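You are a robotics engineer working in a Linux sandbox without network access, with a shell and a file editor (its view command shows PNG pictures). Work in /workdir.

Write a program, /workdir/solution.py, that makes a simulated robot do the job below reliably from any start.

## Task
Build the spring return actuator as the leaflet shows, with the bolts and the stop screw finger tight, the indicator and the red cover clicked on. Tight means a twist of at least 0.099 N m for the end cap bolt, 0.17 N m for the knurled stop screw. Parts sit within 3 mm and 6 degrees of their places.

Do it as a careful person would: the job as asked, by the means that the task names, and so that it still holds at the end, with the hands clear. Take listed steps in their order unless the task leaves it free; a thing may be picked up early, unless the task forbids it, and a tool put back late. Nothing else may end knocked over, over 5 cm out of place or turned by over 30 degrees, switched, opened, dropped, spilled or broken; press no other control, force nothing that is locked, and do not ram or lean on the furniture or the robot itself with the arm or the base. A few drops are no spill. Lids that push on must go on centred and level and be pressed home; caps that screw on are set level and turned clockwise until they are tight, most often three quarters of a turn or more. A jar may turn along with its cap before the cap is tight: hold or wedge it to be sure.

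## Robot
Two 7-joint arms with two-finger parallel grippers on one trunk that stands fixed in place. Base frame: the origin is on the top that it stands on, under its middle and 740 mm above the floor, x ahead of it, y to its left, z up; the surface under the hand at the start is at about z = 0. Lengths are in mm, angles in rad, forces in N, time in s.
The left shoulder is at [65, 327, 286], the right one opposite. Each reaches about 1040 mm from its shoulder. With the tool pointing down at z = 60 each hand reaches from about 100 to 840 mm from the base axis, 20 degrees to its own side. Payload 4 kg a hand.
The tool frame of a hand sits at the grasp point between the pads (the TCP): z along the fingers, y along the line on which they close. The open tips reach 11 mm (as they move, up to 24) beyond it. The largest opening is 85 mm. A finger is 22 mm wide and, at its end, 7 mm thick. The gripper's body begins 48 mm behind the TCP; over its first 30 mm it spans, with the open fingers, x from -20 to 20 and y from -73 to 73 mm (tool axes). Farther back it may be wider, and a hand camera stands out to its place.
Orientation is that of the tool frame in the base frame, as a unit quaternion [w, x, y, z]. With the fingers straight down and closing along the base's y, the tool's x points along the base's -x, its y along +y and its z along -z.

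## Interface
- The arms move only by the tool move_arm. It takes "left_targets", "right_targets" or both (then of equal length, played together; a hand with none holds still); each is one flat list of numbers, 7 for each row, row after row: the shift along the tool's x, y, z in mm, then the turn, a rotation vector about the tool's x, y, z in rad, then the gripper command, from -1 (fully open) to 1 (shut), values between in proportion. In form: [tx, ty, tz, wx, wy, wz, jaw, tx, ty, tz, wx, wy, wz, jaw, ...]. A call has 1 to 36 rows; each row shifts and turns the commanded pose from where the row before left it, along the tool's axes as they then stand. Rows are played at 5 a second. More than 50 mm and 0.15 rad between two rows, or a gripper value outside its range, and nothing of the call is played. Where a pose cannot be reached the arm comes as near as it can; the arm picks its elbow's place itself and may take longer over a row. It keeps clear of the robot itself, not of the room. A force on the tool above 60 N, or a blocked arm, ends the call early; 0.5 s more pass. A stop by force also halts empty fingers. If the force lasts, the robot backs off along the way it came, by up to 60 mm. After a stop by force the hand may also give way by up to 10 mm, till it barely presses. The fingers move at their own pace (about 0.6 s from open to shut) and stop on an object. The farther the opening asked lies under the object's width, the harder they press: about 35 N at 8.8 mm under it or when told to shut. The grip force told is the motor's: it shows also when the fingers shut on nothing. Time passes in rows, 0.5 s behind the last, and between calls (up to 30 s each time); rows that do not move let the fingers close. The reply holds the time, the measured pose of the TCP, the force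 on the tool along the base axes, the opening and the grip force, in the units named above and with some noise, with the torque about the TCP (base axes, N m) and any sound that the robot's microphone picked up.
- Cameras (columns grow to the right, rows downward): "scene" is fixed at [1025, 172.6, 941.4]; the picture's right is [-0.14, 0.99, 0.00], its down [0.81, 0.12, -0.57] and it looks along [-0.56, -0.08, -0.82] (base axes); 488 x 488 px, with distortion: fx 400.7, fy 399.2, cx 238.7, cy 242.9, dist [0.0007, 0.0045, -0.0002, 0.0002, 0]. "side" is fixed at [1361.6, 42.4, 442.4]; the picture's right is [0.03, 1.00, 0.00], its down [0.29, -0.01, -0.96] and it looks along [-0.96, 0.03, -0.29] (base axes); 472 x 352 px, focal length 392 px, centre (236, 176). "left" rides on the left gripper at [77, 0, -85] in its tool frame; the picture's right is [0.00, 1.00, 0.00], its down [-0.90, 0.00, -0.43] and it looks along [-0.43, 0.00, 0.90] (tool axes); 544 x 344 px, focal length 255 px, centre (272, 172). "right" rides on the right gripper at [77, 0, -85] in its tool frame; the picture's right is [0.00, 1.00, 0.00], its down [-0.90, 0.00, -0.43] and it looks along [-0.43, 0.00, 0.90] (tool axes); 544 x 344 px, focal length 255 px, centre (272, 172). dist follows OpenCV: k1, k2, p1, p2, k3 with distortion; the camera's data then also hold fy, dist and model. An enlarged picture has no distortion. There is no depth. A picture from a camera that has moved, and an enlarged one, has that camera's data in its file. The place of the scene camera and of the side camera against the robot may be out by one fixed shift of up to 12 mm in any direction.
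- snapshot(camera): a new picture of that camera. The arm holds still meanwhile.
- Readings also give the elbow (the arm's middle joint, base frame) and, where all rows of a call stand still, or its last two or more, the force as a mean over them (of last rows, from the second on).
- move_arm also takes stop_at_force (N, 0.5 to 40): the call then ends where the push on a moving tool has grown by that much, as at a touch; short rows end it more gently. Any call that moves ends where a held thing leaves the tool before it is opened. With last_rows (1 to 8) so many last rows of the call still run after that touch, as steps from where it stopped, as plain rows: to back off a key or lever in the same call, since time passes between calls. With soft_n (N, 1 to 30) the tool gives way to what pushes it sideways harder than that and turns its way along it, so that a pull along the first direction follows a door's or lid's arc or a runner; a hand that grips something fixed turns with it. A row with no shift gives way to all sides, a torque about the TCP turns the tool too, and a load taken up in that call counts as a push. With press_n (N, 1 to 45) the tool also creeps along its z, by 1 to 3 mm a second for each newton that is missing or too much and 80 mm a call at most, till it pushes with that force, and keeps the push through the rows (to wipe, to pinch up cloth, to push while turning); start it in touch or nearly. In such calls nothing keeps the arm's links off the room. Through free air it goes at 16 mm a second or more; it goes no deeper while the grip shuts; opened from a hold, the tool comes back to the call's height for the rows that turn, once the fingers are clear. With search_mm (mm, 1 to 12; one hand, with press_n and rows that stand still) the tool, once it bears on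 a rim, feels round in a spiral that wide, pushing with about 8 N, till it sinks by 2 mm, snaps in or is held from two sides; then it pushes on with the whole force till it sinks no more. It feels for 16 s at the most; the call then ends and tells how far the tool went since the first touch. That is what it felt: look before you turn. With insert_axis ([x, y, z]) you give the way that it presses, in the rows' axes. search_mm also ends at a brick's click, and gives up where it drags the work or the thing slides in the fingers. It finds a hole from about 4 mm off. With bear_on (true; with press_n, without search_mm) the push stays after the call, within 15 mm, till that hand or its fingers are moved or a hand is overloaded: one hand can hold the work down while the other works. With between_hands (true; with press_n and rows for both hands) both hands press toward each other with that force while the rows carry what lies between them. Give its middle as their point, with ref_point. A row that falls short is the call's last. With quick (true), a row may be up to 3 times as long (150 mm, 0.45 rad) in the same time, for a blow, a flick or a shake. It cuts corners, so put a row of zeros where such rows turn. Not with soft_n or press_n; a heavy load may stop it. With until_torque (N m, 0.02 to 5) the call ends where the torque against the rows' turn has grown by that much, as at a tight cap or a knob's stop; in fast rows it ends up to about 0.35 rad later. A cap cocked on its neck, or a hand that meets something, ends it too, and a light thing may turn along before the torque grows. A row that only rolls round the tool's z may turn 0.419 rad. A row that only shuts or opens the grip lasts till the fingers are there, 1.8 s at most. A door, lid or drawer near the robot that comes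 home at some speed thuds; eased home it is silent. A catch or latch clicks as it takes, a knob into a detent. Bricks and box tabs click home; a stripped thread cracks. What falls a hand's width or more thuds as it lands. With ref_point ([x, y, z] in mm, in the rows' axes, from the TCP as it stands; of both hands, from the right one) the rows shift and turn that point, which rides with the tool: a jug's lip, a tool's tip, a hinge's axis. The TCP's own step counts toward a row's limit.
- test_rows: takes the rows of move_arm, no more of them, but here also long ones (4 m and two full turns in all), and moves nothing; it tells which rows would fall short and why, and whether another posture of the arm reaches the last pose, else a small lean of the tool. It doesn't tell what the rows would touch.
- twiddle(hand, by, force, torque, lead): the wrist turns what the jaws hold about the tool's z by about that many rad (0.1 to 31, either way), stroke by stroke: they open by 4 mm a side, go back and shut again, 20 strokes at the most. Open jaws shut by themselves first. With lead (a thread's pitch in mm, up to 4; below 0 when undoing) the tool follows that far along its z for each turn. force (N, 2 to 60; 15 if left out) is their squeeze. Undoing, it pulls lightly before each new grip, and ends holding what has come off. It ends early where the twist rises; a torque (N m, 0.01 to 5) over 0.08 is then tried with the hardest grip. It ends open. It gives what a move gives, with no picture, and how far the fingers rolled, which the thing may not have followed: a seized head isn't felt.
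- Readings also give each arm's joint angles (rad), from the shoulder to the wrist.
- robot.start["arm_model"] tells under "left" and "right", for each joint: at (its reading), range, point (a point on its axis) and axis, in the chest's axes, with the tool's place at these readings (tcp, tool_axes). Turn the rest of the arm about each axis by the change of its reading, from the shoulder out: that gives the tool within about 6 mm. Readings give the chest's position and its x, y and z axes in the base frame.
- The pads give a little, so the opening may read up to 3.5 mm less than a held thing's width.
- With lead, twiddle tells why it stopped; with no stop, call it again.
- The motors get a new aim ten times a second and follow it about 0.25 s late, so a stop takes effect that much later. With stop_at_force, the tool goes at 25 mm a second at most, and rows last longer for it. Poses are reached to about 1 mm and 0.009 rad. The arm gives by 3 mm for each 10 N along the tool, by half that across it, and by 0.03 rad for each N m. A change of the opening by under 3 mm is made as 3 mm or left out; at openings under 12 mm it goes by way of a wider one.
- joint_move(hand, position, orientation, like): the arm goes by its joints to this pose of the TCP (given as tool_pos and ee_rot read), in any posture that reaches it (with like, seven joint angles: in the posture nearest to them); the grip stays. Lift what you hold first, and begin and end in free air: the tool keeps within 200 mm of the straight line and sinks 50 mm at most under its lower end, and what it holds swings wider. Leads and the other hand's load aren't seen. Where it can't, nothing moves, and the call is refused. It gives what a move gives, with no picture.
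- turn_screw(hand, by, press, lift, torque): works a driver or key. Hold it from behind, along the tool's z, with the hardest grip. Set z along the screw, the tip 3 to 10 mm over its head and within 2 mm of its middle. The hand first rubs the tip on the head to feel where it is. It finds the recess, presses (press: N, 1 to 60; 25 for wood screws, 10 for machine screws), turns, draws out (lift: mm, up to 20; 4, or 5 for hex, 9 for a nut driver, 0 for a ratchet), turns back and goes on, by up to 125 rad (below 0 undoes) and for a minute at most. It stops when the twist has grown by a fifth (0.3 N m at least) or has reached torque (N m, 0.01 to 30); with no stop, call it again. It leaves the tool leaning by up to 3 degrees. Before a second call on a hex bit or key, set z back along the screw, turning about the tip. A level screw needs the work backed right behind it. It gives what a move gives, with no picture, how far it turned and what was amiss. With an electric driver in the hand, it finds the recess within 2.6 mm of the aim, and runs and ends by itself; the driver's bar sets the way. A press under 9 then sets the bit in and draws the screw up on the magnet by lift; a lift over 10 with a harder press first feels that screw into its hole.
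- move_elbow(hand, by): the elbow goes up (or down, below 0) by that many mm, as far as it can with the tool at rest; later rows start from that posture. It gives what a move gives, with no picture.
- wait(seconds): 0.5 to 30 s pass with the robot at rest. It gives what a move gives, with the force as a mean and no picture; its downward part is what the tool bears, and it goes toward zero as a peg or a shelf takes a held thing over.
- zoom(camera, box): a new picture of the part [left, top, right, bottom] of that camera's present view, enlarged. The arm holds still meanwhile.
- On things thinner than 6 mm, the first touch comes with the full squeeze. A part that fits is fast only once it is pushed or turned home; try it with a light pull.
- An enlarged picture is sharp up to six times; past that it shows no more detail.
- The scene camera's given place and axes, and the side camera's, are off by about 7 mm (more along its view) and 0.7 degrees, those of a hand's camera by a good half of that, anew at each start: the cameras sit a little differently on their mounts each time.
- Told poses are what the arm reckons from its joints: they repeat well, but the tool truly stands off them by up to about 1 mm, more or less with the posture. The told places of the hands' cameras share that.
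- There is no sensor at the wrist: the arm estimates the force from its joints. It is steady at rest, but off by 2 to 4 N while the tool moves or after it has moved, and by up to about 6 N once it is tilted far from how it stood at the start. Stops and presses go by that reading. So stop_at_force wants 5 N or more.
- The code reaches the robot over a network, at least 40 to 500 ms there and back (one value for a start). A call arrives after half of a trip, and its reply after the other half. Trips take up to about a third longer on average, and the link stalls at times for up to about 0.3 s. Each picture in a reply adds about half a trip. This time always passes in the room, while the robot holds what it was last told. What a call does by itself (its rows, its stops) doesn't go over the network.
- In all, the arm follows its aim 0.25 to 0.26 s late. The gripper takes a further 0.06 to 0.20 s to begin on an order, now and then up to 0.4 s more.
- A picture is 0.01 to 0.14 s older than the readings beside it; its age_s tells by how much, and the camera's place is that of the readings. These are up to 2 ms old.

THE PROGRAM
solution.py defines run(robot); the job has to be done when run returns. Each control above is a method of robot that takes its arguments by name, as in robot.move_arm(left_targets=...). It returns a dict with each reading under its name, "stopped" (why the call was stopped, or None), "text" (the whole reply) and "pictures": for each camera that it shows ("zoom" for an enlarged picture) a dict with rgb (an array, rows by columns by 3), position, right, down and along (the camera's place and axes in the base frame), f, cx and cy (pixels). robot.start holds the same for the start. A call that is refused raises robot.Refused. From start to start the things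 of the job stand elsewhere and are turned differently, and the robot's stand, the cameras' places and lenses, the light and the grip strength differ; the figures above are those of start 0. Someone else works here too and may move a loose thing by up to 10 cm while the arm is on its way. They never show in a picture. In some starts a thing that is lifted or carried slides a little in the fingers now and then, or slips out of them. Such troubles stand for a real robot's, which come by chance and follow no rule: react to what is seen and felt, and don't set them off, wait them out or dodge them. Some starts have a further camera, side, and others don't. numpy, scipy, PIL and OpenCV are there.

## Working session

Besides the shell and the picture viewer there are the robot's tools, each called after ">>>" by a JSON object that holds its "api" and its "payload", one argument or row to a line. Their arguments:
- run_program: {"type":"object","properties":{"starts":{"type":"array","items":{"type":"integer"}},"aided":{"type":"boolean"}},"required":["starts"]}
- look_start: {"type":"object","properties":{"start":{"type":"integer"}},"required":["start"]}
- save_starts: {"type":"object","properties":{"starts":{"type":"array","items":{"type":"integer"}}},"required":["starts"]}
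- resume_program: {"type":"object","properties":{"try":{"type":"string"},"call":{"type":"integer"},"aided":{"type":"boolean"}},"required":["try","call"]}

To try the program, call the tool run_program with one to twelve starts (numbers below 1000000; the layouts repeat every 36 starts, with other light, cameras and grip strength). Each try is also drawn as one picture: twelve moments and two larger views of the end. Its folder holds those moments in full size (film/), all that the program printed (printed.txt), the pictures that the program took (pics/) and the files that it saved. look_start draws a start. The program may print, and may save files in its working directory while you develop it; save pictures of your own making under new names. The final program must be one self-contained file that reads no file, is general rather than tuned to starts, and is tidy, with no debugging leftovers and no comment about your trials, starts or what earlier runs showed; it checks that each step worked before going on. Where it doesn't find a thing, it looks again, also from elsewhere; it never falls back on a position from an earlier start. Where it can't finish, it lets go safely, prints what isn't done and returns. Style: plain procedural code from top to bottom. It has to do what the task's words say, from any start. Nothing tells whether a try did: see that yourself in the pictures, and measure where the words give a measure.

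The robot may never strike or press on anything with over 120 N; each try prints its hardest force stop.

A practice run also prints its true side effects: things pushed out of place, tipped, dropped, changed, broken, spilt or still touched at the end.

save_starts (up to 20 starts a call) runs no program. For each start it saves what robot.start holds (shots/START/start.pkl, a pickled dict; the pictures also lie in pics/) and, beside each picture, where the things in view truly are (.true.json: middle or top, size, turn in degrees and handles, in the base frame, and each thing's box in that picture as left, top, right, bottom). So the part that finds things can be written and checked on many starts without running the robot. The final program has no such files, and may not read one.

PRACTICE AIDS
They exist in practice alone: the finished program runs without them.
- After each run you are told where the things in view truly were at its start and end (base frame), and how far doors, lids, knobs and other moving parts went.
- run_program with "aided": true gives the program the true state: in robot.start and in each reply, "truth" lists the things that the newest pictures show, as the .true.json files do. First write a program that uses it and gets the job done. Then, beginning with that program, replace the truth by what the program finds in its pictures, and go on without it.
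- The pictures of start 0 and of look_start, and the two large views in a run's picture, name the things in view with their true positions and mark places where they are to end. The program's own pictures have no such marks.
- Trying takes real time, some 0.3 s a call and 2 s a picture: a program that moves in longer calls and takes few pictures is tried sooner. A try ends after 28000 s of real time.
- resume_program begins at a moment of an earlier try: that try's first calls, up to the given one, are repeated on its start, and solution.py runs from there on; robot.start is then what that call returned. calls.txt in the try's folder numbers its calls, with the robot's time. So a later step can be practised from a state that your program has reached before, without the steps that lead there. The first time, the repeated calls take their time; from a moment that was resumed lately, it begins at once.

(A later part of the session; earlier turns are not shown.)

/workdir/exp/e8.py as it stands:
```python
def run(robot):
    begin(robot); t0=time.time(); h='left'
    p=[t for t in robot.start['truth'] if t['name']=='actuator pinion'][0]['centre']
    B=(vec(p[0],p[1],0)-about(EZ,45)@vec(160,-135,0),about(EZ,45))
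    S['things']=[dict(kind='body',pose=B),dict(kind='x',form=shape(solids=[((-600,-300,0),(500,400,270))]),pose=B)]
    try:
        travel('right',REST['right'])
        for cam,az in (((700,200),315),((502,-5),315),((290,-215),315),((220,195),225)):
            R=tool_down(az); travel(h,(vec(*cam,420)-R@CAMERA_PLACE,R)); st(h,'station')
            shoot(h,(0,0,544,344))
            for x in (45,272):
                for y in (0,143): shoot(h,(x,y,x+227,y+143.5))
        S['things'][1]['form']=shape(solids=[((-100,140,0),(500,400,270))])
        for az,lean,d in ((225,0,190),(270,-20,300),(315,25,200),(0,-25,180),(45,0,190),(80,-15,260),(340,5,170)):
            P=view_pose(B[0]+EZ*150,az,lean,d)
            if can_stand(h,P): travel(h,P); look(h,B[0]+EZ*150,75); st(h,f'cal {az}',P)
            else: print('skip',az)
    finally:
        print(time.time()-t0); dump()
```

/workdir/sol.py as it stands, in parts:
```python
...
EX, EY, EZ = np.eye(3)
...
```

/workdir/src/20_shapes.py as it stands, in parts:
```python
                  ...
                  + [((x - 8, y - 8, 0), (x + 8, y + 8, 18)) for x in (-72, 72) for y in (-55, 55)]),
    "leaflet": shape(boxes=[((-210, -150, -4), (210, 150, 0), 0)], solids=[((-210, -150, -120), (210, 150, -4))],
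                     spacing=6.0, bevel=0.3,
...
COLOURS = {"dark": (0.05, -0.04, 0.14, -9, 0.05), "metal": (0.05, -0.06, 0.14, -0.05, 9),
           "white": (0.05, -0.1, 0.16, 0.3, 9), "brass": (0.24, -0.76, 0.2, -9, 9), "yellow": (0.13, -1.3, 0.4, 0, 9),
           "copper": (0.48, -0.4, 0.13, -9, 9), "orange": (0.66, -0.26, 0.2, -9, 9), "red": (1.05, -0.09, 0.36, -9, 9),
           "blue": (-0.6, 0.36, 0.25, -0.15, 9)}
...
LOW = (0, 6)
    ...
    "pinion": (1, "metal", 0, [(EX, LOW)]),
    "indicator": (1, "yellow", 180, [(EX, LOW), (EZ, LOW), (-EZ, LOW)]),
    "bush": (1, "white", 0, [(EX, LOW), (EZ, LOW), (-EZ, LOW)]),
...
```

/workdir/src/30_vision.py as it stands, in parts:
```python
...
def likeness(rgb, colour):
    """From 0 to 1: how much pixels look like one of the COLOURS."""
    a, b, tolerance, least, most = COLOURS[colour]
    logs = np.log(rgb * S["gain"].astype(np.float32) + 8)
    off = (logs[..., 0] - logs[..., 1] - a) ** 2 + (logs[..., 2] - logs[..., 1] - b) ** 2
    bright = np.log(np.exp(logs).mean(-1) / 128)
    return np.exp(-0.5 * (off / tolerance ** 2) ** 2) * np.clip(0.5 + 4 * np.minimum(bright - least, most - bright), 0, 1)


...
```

```bash
cd /workdir && python3 - <<'E'
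p='/workdir/src/20_shapes.py'; s=open(p).read()
s=s.replace('solids=[((-210, -150, -120), (210, 150, -4))]','solids=[((-218, -150, -200), (218, 150, -4))]').replace('(-61,)','(-104,)')
s=s.replace('"yellow": (0.13, -1.3, 0.4, 0, 9)','"yellow": (0.08, -0.93, 0.3, 0.15, 9)').replace('"red": (1.05, -0.09, 0.36, -9, 9)','"red": (0.95, -0.07, 0.3, -9, 9)')
s=s.replace('(1, "yellow", 180, [(EX, LOW)','(1, "yellow", 180, [(EY, LOW)')
open(p,'w').write(s)
p='/workdir/src/50_find.py'; s=open(p).read()
open(p,'w').write(s)
p='/workdir/src/30_vision.py'; s=open(p).read()
s=s.replace('''    off = (logs[..., 0] - logs[..., 1] - a) ** 2 + (logs[..., 2] - logs[..., 1] - b) ** 2
''','''    off = ((np.clip(logs[..., ::2] - logs[..., 1:2], -1, 1) - np.float32([a, b])) ** 2).sum(-1)
''')
open(p,'w').write(s)
E
./mk.sh exp/e8.py;export OMP_NUM_THREADS=1 OPENBLAS_NUM_THREADS=1; (python3 t8.py 2 9 1 3 > v/o1.txt 2>&1 &  python3 t8.py 8 11 12 17 19 > v/o2.txt 2>&1 &) ; cat exp/common.py exp/e3.py exp/e4.py exp/e5.py exp/e7.py
```

```text
B0=(vec(364.87,201.35,-1),about(EZ,45))
CAL0=vec(*[-0.52039, -4.13916, -4.43335, -0.00466, 0.00075, -0.00311])
def b(*p): return B0[0]+B0[1]@vec(*p)
def toB(p): return (p-B0[0])@B0[1]
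def inB(p,R=np.eye(3)): return compose(B0,(vec(*p),R))
def lookat(h,P,r):
    T=tool(h); Y=(P-T[0])@T[1]-CAMERA_PLACE; d=Y@CAMERA_AXIS; dn=np.cross(CAMERA_AXIS,EY)
    c=(272+254.8*Y[1]/d,172+254.8*(Y@dn)/d); z=float(np.clip(172/(254.8*r/d),1,6))
    c=(np.clip(c[0],272/z,544-272/z),np.clip(c[1],172/z,344-172/z))
    return picture(rawzoom(h,z,(float(c[0]),float(c[1]))),CAL0)
def show(tag,pose,s): print('  ',tag,toB(pose[0]),'z',pose[1][:,2]@B0[1],'yaw',round(azimuth(pose[1][:,0])-45,1),round(s,2))
def says(h,tag,r): print(f"[{S.get('ncall')}] {tag} t={S['now']['clock']} B={toB(tool(h)[0])} F={force(h)@B0[1]} w={opening(h)} {r['stopped']}"); extra(r)
def grab(h,name,pose,az,zt,wd,off=vec(0,0,0),hover=60,extra_open=14):
    "tips at part-z zt"
    R=tool_down(az); form=FORMS[name]
    G=lambda q:(q[0]+off+EZ*(zt+tip_reach(wd)),R)
    jm(h,moved(G(pose),EZ*(hover+50))); set_jaws(h,wd+extra_open); pics=[lookat(h,pose[0],form['size']+10)]
    line(h,moved(G(pose),EZ*25)); pics.append(lookat(h,pose[0],form['size']+5))
    pose,s=fit(form,pose,pics,freedom([3*EX,3*EY,.5*EZ],[3*EZ]),3.0); show(name,pose,s)
    r=line(h,G(pose),stop_at_force=10); says(h,'down',r)
    r=set_jaws(h,0); says(h,'grip',r); held=compose(inverse(tool(h)),pose); held[0][1]=0 if name!='seal' else held[0][1]
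    return held
def run(robot):
    begin(robot); S['start_pics']=START_PICS; t0=time.time(); h='left'
    try: steps(h)
    finally: print(time.time()-t0); dump()
START_PICS=None
def sidez(P,z=6):
    raw=dict(position=[1361.6,42.4,442.4],right=[0.03,1,0],down=[0.29,-0.01,-0.96],along=[-0.96,0.03,-0.29],f=392,cx=236,cy=176,rgb=np.zeros((352,472,3)))
    S['start_pics']={'side':raw}; side(P,z)
def lower(h,T,z0,z1,n,**o):
    for z in np.linspace(z0,z1,n+1)[1:]:
        r=line(h,T(z),step=4,stop_at_force=10); says(h,f'  z={z:.1f} got {z+tool(h)[0][2]-T(z)[0][2]:.1f}',r)
        if r['stopped']: break
def up(h,z): line(h,moved(S['aim'][h],EZ*(z-S['aim'][h][0][2])))
def mv(h,rows,**o):
    r=call('move_arm',**{h+'_targets':[float(x) for row in rows for x in row]},**o)
    for row in rows: S['aim'][h]=compose(S['aim'][h],(vec(*row[:3]),turn(row[3:6])))
    if r['stopped']: S['aim'][h]=tool(h)
    S['jaw'][h]=rows[-1][6]
    return r
B0=(vec(364.87,201.35,-1),about(EZ,45))
def b(*p): return B0[0]+B0[1]@vec(*p)
def toB(p): return (p-B0[0])@B0[1]
V=B0[1][:,1]
def run(robot):
    begin(robot); S['start_pics']=robot.start['pictures']; t0=time.time()
    jm('right',(vec(350,-380,330),tool_down(0))); h='left'
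    for name,P,wd,lean,gv,v0,v1 in (('pinion',b(160,-135,19),17.6,20,-33,-115,-30),('bush',b(218,-129,23),33.4,20,-12,-92,-47.5),('collar',b(270,-135,20.7),29.4,15,-6,-85,-62.5),('indicator',b(324,-135,24.7),37.4,10,-3,-89,-75)):
        R=tool_down(315,lean); depth=tip_reach(wd)-(9 if name!='pinion' else 8)
        off=V*gv-R[:,2]*depth
        if name in('bush','collar'): off=off+R[:,0]*0
        G=(P+off,R)
        jm(h,moved(G,EZ*110)); set_jaws(h,wd+14)
        r=line(h,moved(G,EZ*25),G,step=25); st(h,name+' down',G)
        r=set_jaws(h,0); st(h,'grip'); extra(r); print(S['now']['left_finger_force'])
        line(h,moved(G,EZ*60)); st(h,'lift'); rawzoom(h,2,(272,200))
        T=lambda v:(b(0,v,100)+off,R)
        line(h,moved(G,EZ*90),T(v0-15),T(v0)); st(h,'before',T(v0)); rawzoom(h,2,(272,200)); side(b(0,-70,100))
        for v in np.linspace(v0,v1,int((v1-v0)/(10 if name=='pinion' else 6))+2)[1:]:
            r=line(h,T(v),step=4,stop_at_force=15); print('   ',round(v,1),toB(tool(h)[0]-off),force(h)@B0[1],r['stopped']); extra(r)
            if r['stopped']: break
        if name!='pinion':
            r=play(h,[[0]*6]*8,press_n=25 if name!='indicator' else 40,insert_axis=(R.T@V).tolist(),search_mm=3); print('   press',toB(tool(h)[0]-off),force(h)@B0[1],r['stopped']); extra(r)
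        side(b(0,-70,100))
        set_jaws(h,wd+12); st(h,'open')
        line(h,moved(S['aim'][h],-V*30+EZ*0),moved(S['aim'][h],-V*50+EZ*30)); rawzoom(h,3,(272,200))
        if name=='pinion':
            set_jaws(h,0); Q=lambda v:(b(0,v-11,100)-R[:,2]*17,R)
            line(h,moved(Q(-105),EZ*30),Q(-100)); 
            r=line(h,Q(-70),step=4,stop_at_force=12); print('  push',toB(tool(h)[0]-Q(0)[0]+b(0,0,0)),force(h)@B0[1],r['stopped']); extra(r); side(b(0,-70,100))
            line(h,Q(-110),moved(Q(-110),EZ*40))
    print(time.time()-t0); dump()
def steps(h):
    line(h,moved(S['aim'][h],EZ*120))
    held=grab(h,'piston',inB((-139.86,-97.08,76.3),about(EZ,28.7)),315+28.7,2,16,hover=80)
    line(h,moved(S['aim'][h],EZ*170)); T=lambda z:compose(inB((0,0,z)),inverse(held))
    jm(h,T(250)); sidez(b(0,0,330),3); line(h,T(228)); lookat(h,b(0,0,190),80)
    line(h,T(178),stop_at_force=10); lookat(h,b(0,0,165),70); lower(h,T,178,130,8); sidez(b(0,0,160))
    set_jaws(h,28); line(h,moved(S['aim'][h],EZ*70)); p=lookat(h,b(0,0,150),60)
    zt=tool(h)[0][2]-70-tip_reach(16)-2+1
    pis,s=fit(FORMS['piston'],inB((0,0,zt)),[p],freedom([.3*EX,.3*EY,3*EZ],[3*EZ]),3.0); show('piston in',pis,s)
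    for k,(u,v) in enumerate([(-254,-245),(-174,84),(-185,32),(-199,-222),(-57,-167),(-319,-192)]):
        line(h,moved(S['aim'][h],EZ*(260-S['aim'][h][0][2])))
        jm(h,(b(u,v,240),tool_down(340)))
        held=grab(h,'spring',inB((u,v,19)),340,8,15.6)
        r=line(h,moved(S['aim'][h],EZ*220)); says(h,'up',r)
        az=min((45+60*k+90,45+60*k-90),key=lambda a:abs(wrap(a-340))); P=compose(pis,(POCKETS[k],np.eye(3)))[0]; R=tool_down(az)
        T=lambda z:(P+EZ*(z+19)-R@held[0],R)
        jm(h,T(70)); line(h,T(5)); lookat(h,P+EZ*20,40); lower(h,T,5,-9,2)
        r=set_jaws(h,22); line(h,moved(S['aim'][h],EZ*60))
    lookat(h,b(0,0,160),60); sidez(b(0,0,160))
def up(h,z): line(h,moved(S['aim'][h],EZ*(z-S['aim'][h][0][2])))
def steps(h):
    up(h,260)
    # seal
    form=FORMS['seal']; pose=inB((-300.4,20.3,16.9))
    def wall(c,ang,roll=15):
        r=heading(ang); z=-np.cos(np.radians(roll))*EZ-np.sin(np.radians(roll))*r; R=frame(z,heading(ang-90))
        return c+42.6*r-z*(tip_reach(4.6)-2.8),R
    G=wall(pose[0],45); jm(h,moved(G,EZ*200)); set_jaws(h,16); line(h,moved(G,EZ*90)); pics=[lookat(h,pose[0],55)]
    pose,s=fit(form,pose,pics,freedom([3*EX,3*EY,.3*EZ]),3.0); show('seal',pose,s); G=wall(pose[0],45)
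    line(h,moved(G,EZ*20)); says(h,'down',line(h,G,stop_at_force=10)); lookat(h,pose[0],55); says(h,'grip',set_jaws(h,0)); lookat(h,pose[0],55)
    up(h,240); T=lambda z:wall(b(0,0,z),75); jm(h,T(220)); p=lookat(h,b(0,0,220),55); sidez(b(0,0,200))
    q,s=fit(form,inB((0,0,220)),[p],freedom([2*EX,2*EY,2*EZ],[5*EX,5*EY]),3.0); show('held seal',q,s)
    line(h,T(170)); lower(h,T,170,157.5,3); sidez(b(0,0,160)); lookat(h,b(0,0,155),55); says(h,'open',set_jaws(h,10)); sidez(b(0,0,160))
    r=heading(75); line(h,moved(S['aim'][h],EZ*40+r*10),moved(S['aim'][h],EZ*70+r*10)); p=lookat(h,b(0,0,155),55); sidez(b(0,0,160))
    q,s=fit(form,inB((0,0,153)),[p],freedom([1*EX,1*EY,3*EZ],[3*EX,3*EY]),3.0); show('seal',q,s)
    up(h,290); set_jaws(h,30)
    for az in (270,360):
        jm(h,(vec(600,60,230),tool_down(az))); sidez(vec(600,60,330),2.6)
    set_jaws(h,85); sidez(vec(600,60,330),2.6)
    held=grab(h,'end cap',inB((33.07,-154.3,0),about(EZ,-83.4)),315+6.6,38.5,29.6,hover=90)
    up(h,330); T=lambda z:compose(inB((0,0,z),about(EZ,-90)),inverse(held)); jm(h,T(200)); lookat(h,b(0,0,200),80); line(h,T(190)); lower(h,T,190,146,8); sidez(b(0,0,170))
    says(h,'open',set_jaws(h,44)); up(h,300); p=lookat(h,b(0,0,190),70); sidez(b(0,0,170))
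    q,s=fit(FORMS['end cap'],inB((0,0,150)),[p],freedom([1*EX,1*EY,3*EZ],[2*EX,2*EY,2*EZ]),3.0); show('cap',q,s)
    for k in range(2):
        held=grab(h,'bolt',inB((148+46*k,55,54)),315,2,13,hover=60)
        up(h,290); P=compose(q,(BOLT_PLACES[2*k],EX))[0]; R=tool_down(315); T=lambda z:(vec(P[0],P[1],z-1)-R@held[0],R)
        line(h,T(255),T(243)); lookat(h,vec(P[0],P[1],210),45); lower(h,T,243,222,3); lower(h,T,222,184,3); sidez(b(0,0,190))
        for i in range(5):
            r=call('twiddle',hand=h,by=31,force=15,torque=0.15,lead=1.25); says(h,'twiddle',r); print(joint_angles(h)); 
            if 'rolled' in r['text'] and r['stopped']: break
            if i==0: sidez(b(0,0,190))
            if tool(h)[0][2]<186+2+22: break
        S['aim'][h]=tool(h); S['jaw'][h]=1-2*opening(h)/85; sidez(b(0,0,190)); up(h,290)
def steps(h):
    pose=inB((362.3,-58.3,10.8),frame(vec(-.76,-.65,.0),EZ)); form=FORMS['stop screw']
    def G(pose):
        a=pose[1][:,2]; dn=unit(-EZ+a*a[2]); z=unit(-a*0.84+dn); R=frame(z,EZ); return pose[0]+a*7.5-z*(tip_reach(22)-3.5),R
    up(h,300); jm(h,moved(G(pose),EZ*130)); set_jaws(h,36); line(h,moved(G(pose),EZ*25))
    says(h,'down',line(h,G(pose),stop_at_force=10)); lookat(h,pose[0],35); says(h,'grip',set_jaws(h,0)); held=compose(inverse(tool(h)),pose); held[0][1]=0
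    up(h,290); X=compose(tool(h),held); p=lookat(h,X[0],35); R=tool(h)[1]
    show('held',X,0); show('fit',*fit(form,X,[p],freedom([2*R[:,0],2*R[:,2]],[5*R[:,1]]),2.0))
    best=min(range(0,360,15),key=lambda a:reach_cost(h,compose(inB((0,0,240),about(EZ,a)),inverse(held))))
    T=lambda z:compose(inB((0.1,-0.3,z),about(EZ,best)),inverse(held))
    jm(h,T(290)); line(h,T(241)); lookat(h,b(0,0,225),40); sidez(b(0,0,215)); lower(h,T,241,210,6); sidez(b(0,0,215))
    R=T(0)[1]; r=play(h,[[0]*6]*4,press_n=8,search_mm=4,insert_axis=(R.T@-EZ).tolist()); says(h,'search',r); X=compose(tool(h),held); show('now',X,0); sidez(b(0,0,215)); lookat(h,b(0,0,220),40)
    if X[0][2]>232: return
    set_jaws(h,32); sidez(b(0,0,215)); line(h,moved(S['aim'][h],-S['aim'][h][1][:,2]*40+EZ*20)); sidez(b(0,0,215)); p=lookat(h,b(0,0,220),40)
    X,s=fit(form,X,[p],freedom([1*EX,1*EY,2*EZ],[5*EX,5*EY]),2.0); show('standing',X,s)
    up(h,330); R=tool_down(338); T=lambda z:(b(0.1,-0.3,z+3+tip_reach(22)),R); z=X[0][2]+1
    jm(h,T(z+70)); line(h,T(z+25)); lookat(h,b(0,0,z),30); line(h,T(z),stop_at_force=10); says(h,'grip',set_jaws(h,0))
    says(h,'seat',line(h,T(z-4),stop_at_force=6))
    for i in range(6):
        r=call('twiddle',hand=h,by=31,force=15,torque=0.3,lead=1.5); says(h,'twiddle',r); sidez(b(0,0,215))
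        if r['stopped']: break
    S['aim'][h]=tool(h); S['jaw'][h]=1-2*opening(h)/85; up(h,300); lookat(h,b(0,0,215),30); sidez(b(0,0,215))
    held=grab(h,'cover',inB((194.7,-244.3,0)),315,7,27.8,hover=60)
    up(h,300); R=tool_down(315); T=lambda z:(b(0.1,-0.3,z)-R@held[0],R)
    line(h,T(260),T(228)); lookat(h,b(0,0,225),30); sidez(b(0,0,215)); lower(h,T,228,202,5); sidez(b(0,0,215))
    says(h,'press',play(h,[[0]*6]*4,press_n=40,search_mm=2)); sidez(b(0,0,215)); lookat(h,b(0,0,215),30); set_jaws(h,40); up(h,290); p=lookat(h,b(0,0,215),30); sidez(b(0,0,215))
    show('cover',*fit(FORMS['cover'],inB((0,0,206)),[p],freedom([.3*EX,.3*EY,3*EZ]),3.0))
```

```bash
cd /workdir && ls && cat v/o1.txt v/o2.txt | tail -150
```

```text
ana.py
cal0.npy
cal0.py
exp
fake.py
lib0.py
mk.sh
mont.py
off.py
pics
runs
shots
sol.py
solution.py
src
start0
t1.py
t2.py
t3.py
t4.py
t5.py
t6.py
t7.py
t8.py
t9.py
tab.py
truth.py
v
START 2
  pinion         3.1s [0.45 v0.75 [161, -134, 19] T90 y-90] | next []
  bush           4.1s [0.55 v0.68 [219, -128, 23] T90 y-89] | next [(0.18, 0.25, [242, -192, 23])]
  stop screw     3.9s [0.51 v0.66 [241, -196, 17] T90 y-115] | next [(0.22, 0.29, [251, -176, 13])]
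  total 54
START 9
  pinion         3.4s [0.50 v0.78 [160, -135, 19] T90 y-90] | next [(0.1, 0.45, [104, -9, 13])]
  bush           5.2s [0.44 v0.66 [217, -129, 23] T90 y-91] | next [(0.11, 0.26, [117, -25, 17])]
  stop screw     3.7s [0.46 v0.79 [111, -17, 11] T90 y111] | next [(0.16, 0.35, [-658, -36, 11])]
  total 59
START 1
  leaflet        0.6s  | next [(0.12, 0.13, [118, -341, 129])]
  pinion         3.2s [0.46 v0.76 [160, -135, 19] T90 y-90] | next [(0.13, 0.36, [234, -159, 13])]
  bush           4.9s [0.52 v0.61 [218, -129, 23] T90 y-91] | next [(0.15, 0.28, [238, -195, 17])]
  bolt           4.9s [0.46 v0.65 [240, 55, 54] T0 y1] [0.44 v0.62 [286, 55, 54] T0 y-1] [0.42 v0.72 [194, 55, 54] T0 y-0] [0.42 v0.73 [148, 55, 54] T0 y-0] | next [(0.41, 0.43, [-44, 187, 6])]
  stop screw     4.3s [0.50 v0.65 [240, -196, 17] T90 y-124] | next [(0.25, 0.3, [35, -285, 11])]
  total 57
START 3
  pinion         3.4s [0.51 v0.78 [160, -135, 19] T90 y-90] | next [(0.12, 0.45, [211, -120, 19])]
  bush           4.5s [0.56 v0.66 [218, -129, 23] T90 y-91] | next [(0.26, 0.15, [186, -381, 11])]
  bolt           3.5s [0.52 v0.73 [286, 54, 54] T0 y0] [0.48 v0.76 [194, 54, 54] T0 y1] [0.46 v0.76 [148, 54, 54] T0 y1] [0.45 v0.75 [240, 54, 54] T0 y-0] | next [(0.34, 0.77, [380, -216, 6])]
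  stop screw     3.1s [0.51 v0.72 [380, -236, 11] T90 y-94] | next [(0.18, 0.45, [-658, 11, 11])]
  total 61
START 8
  pinion         2.7s [0.50 v0.75 [161, -135, 19] T90 y-90] | next [(0.15, 0.44, [420, -69, 13])]
  bush           3.7s [0.57 v0.70 [219, -129, 23] T90 y-91] | next [(0.18, 0.24, [326, -408, 17])]
  stop screw     3.5s [0.49 v0.76 [418, -78, 11] T90 y87] | next [(0.17, 0.33, [-39, -312, 11])]
  total 51
START 11
  pinion         3.2s [0.45 v0.80 [160, -135, 19] T90 y-90] | next []
  bush           5.4s [0.43 v0.70 [217, -129, 23] T90 y-91] | next [(0.15, 0.28, [-4, -155, 17])]
  stop screw     3.7s [0.54 v0.67 [-8, -152, 11] T90 y171] | next [(0.19, 0.31, [282, -459, 11])]
  total 60
START 12
  pinion         3.1s [0.46 v0.78 [161, -135, 19] T90 y-90] | next [(0.08, 0.42, [200, -136, 13])]
  bush           4.4s [0.46 v0.67 [219, -129, 23] T90 y-89] | next [(0.16, 0.1, [-404, 75, 11])]
  spring         8.6s [0.69 v0.59 [-409, 6, 19] T0 y-45] [0.62 v0.57 [-208, 89, 19] T0 y-45] [0.61 v0.58 [-250, -51, 19] T0 y-45] [0.57 v0.58 [-147, -39, 19] T0 y-45] [0.76 v0.37 [-275, -224, 19] T0 y-45] [0.45 v0.43 [27, 79, 19] T0 y-45] | next [(0.24, 0.55, [-402, 1, 25])]
  stop screw     3.3s [0.48 v0.71 [415, -163, 11] T90 y-68] | next [(0.2, 0.44, [-646, -64, 17])]
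  total 53
START 17
  pinion         3.2s [0.41 v0.76 [162, -136, 19] T90 y-90] | next [(0.08, 0.34, [194, -156, 13])]
  bush           4.3s [0.38 v0.67 [219, -129, 23] T90 y-93] | next [(0.13, 0.25, [156, -261, 17])]
  seal           0.8s [0.74 v0.54 [-298, 19, 17] T0 y-46] | next [(0.58, 0.53, [-304, 23, 8])]
  bolt           4.8s [0.46 v0.76 [241, 54, 54] T0 y12] [0.44 v0.76 [287, 54, 54] T0 y14] [0.39 v0.79 [149, 55, 54] T0 y0] [0.36 v0.77 [196, 55, 54] T0 y0] | next [(0.3, 0.68, [78, 94, 6])]
  stop screw     3.7s [0.37 v0.66 [75, 94, 11] T90 y112] | next [(0.26, 0.28, [43, -286, 11])]
  total 59
START 19
  pinion         3.1s [0.44 v0.81 [160, -135, 19] T90 y-90] | next []
  bush           4.1s [0.53 v0.67 [217, -129, 23] T90 y-91] | next [(0.17, 0.33, [324, -199, 17])]
  stop screw     2.9s [0.51 v0.73 [316, -197, 17] T90 y-147] | next [(0.17, 0.47, [-658, 12, 11])]
  total 55
```

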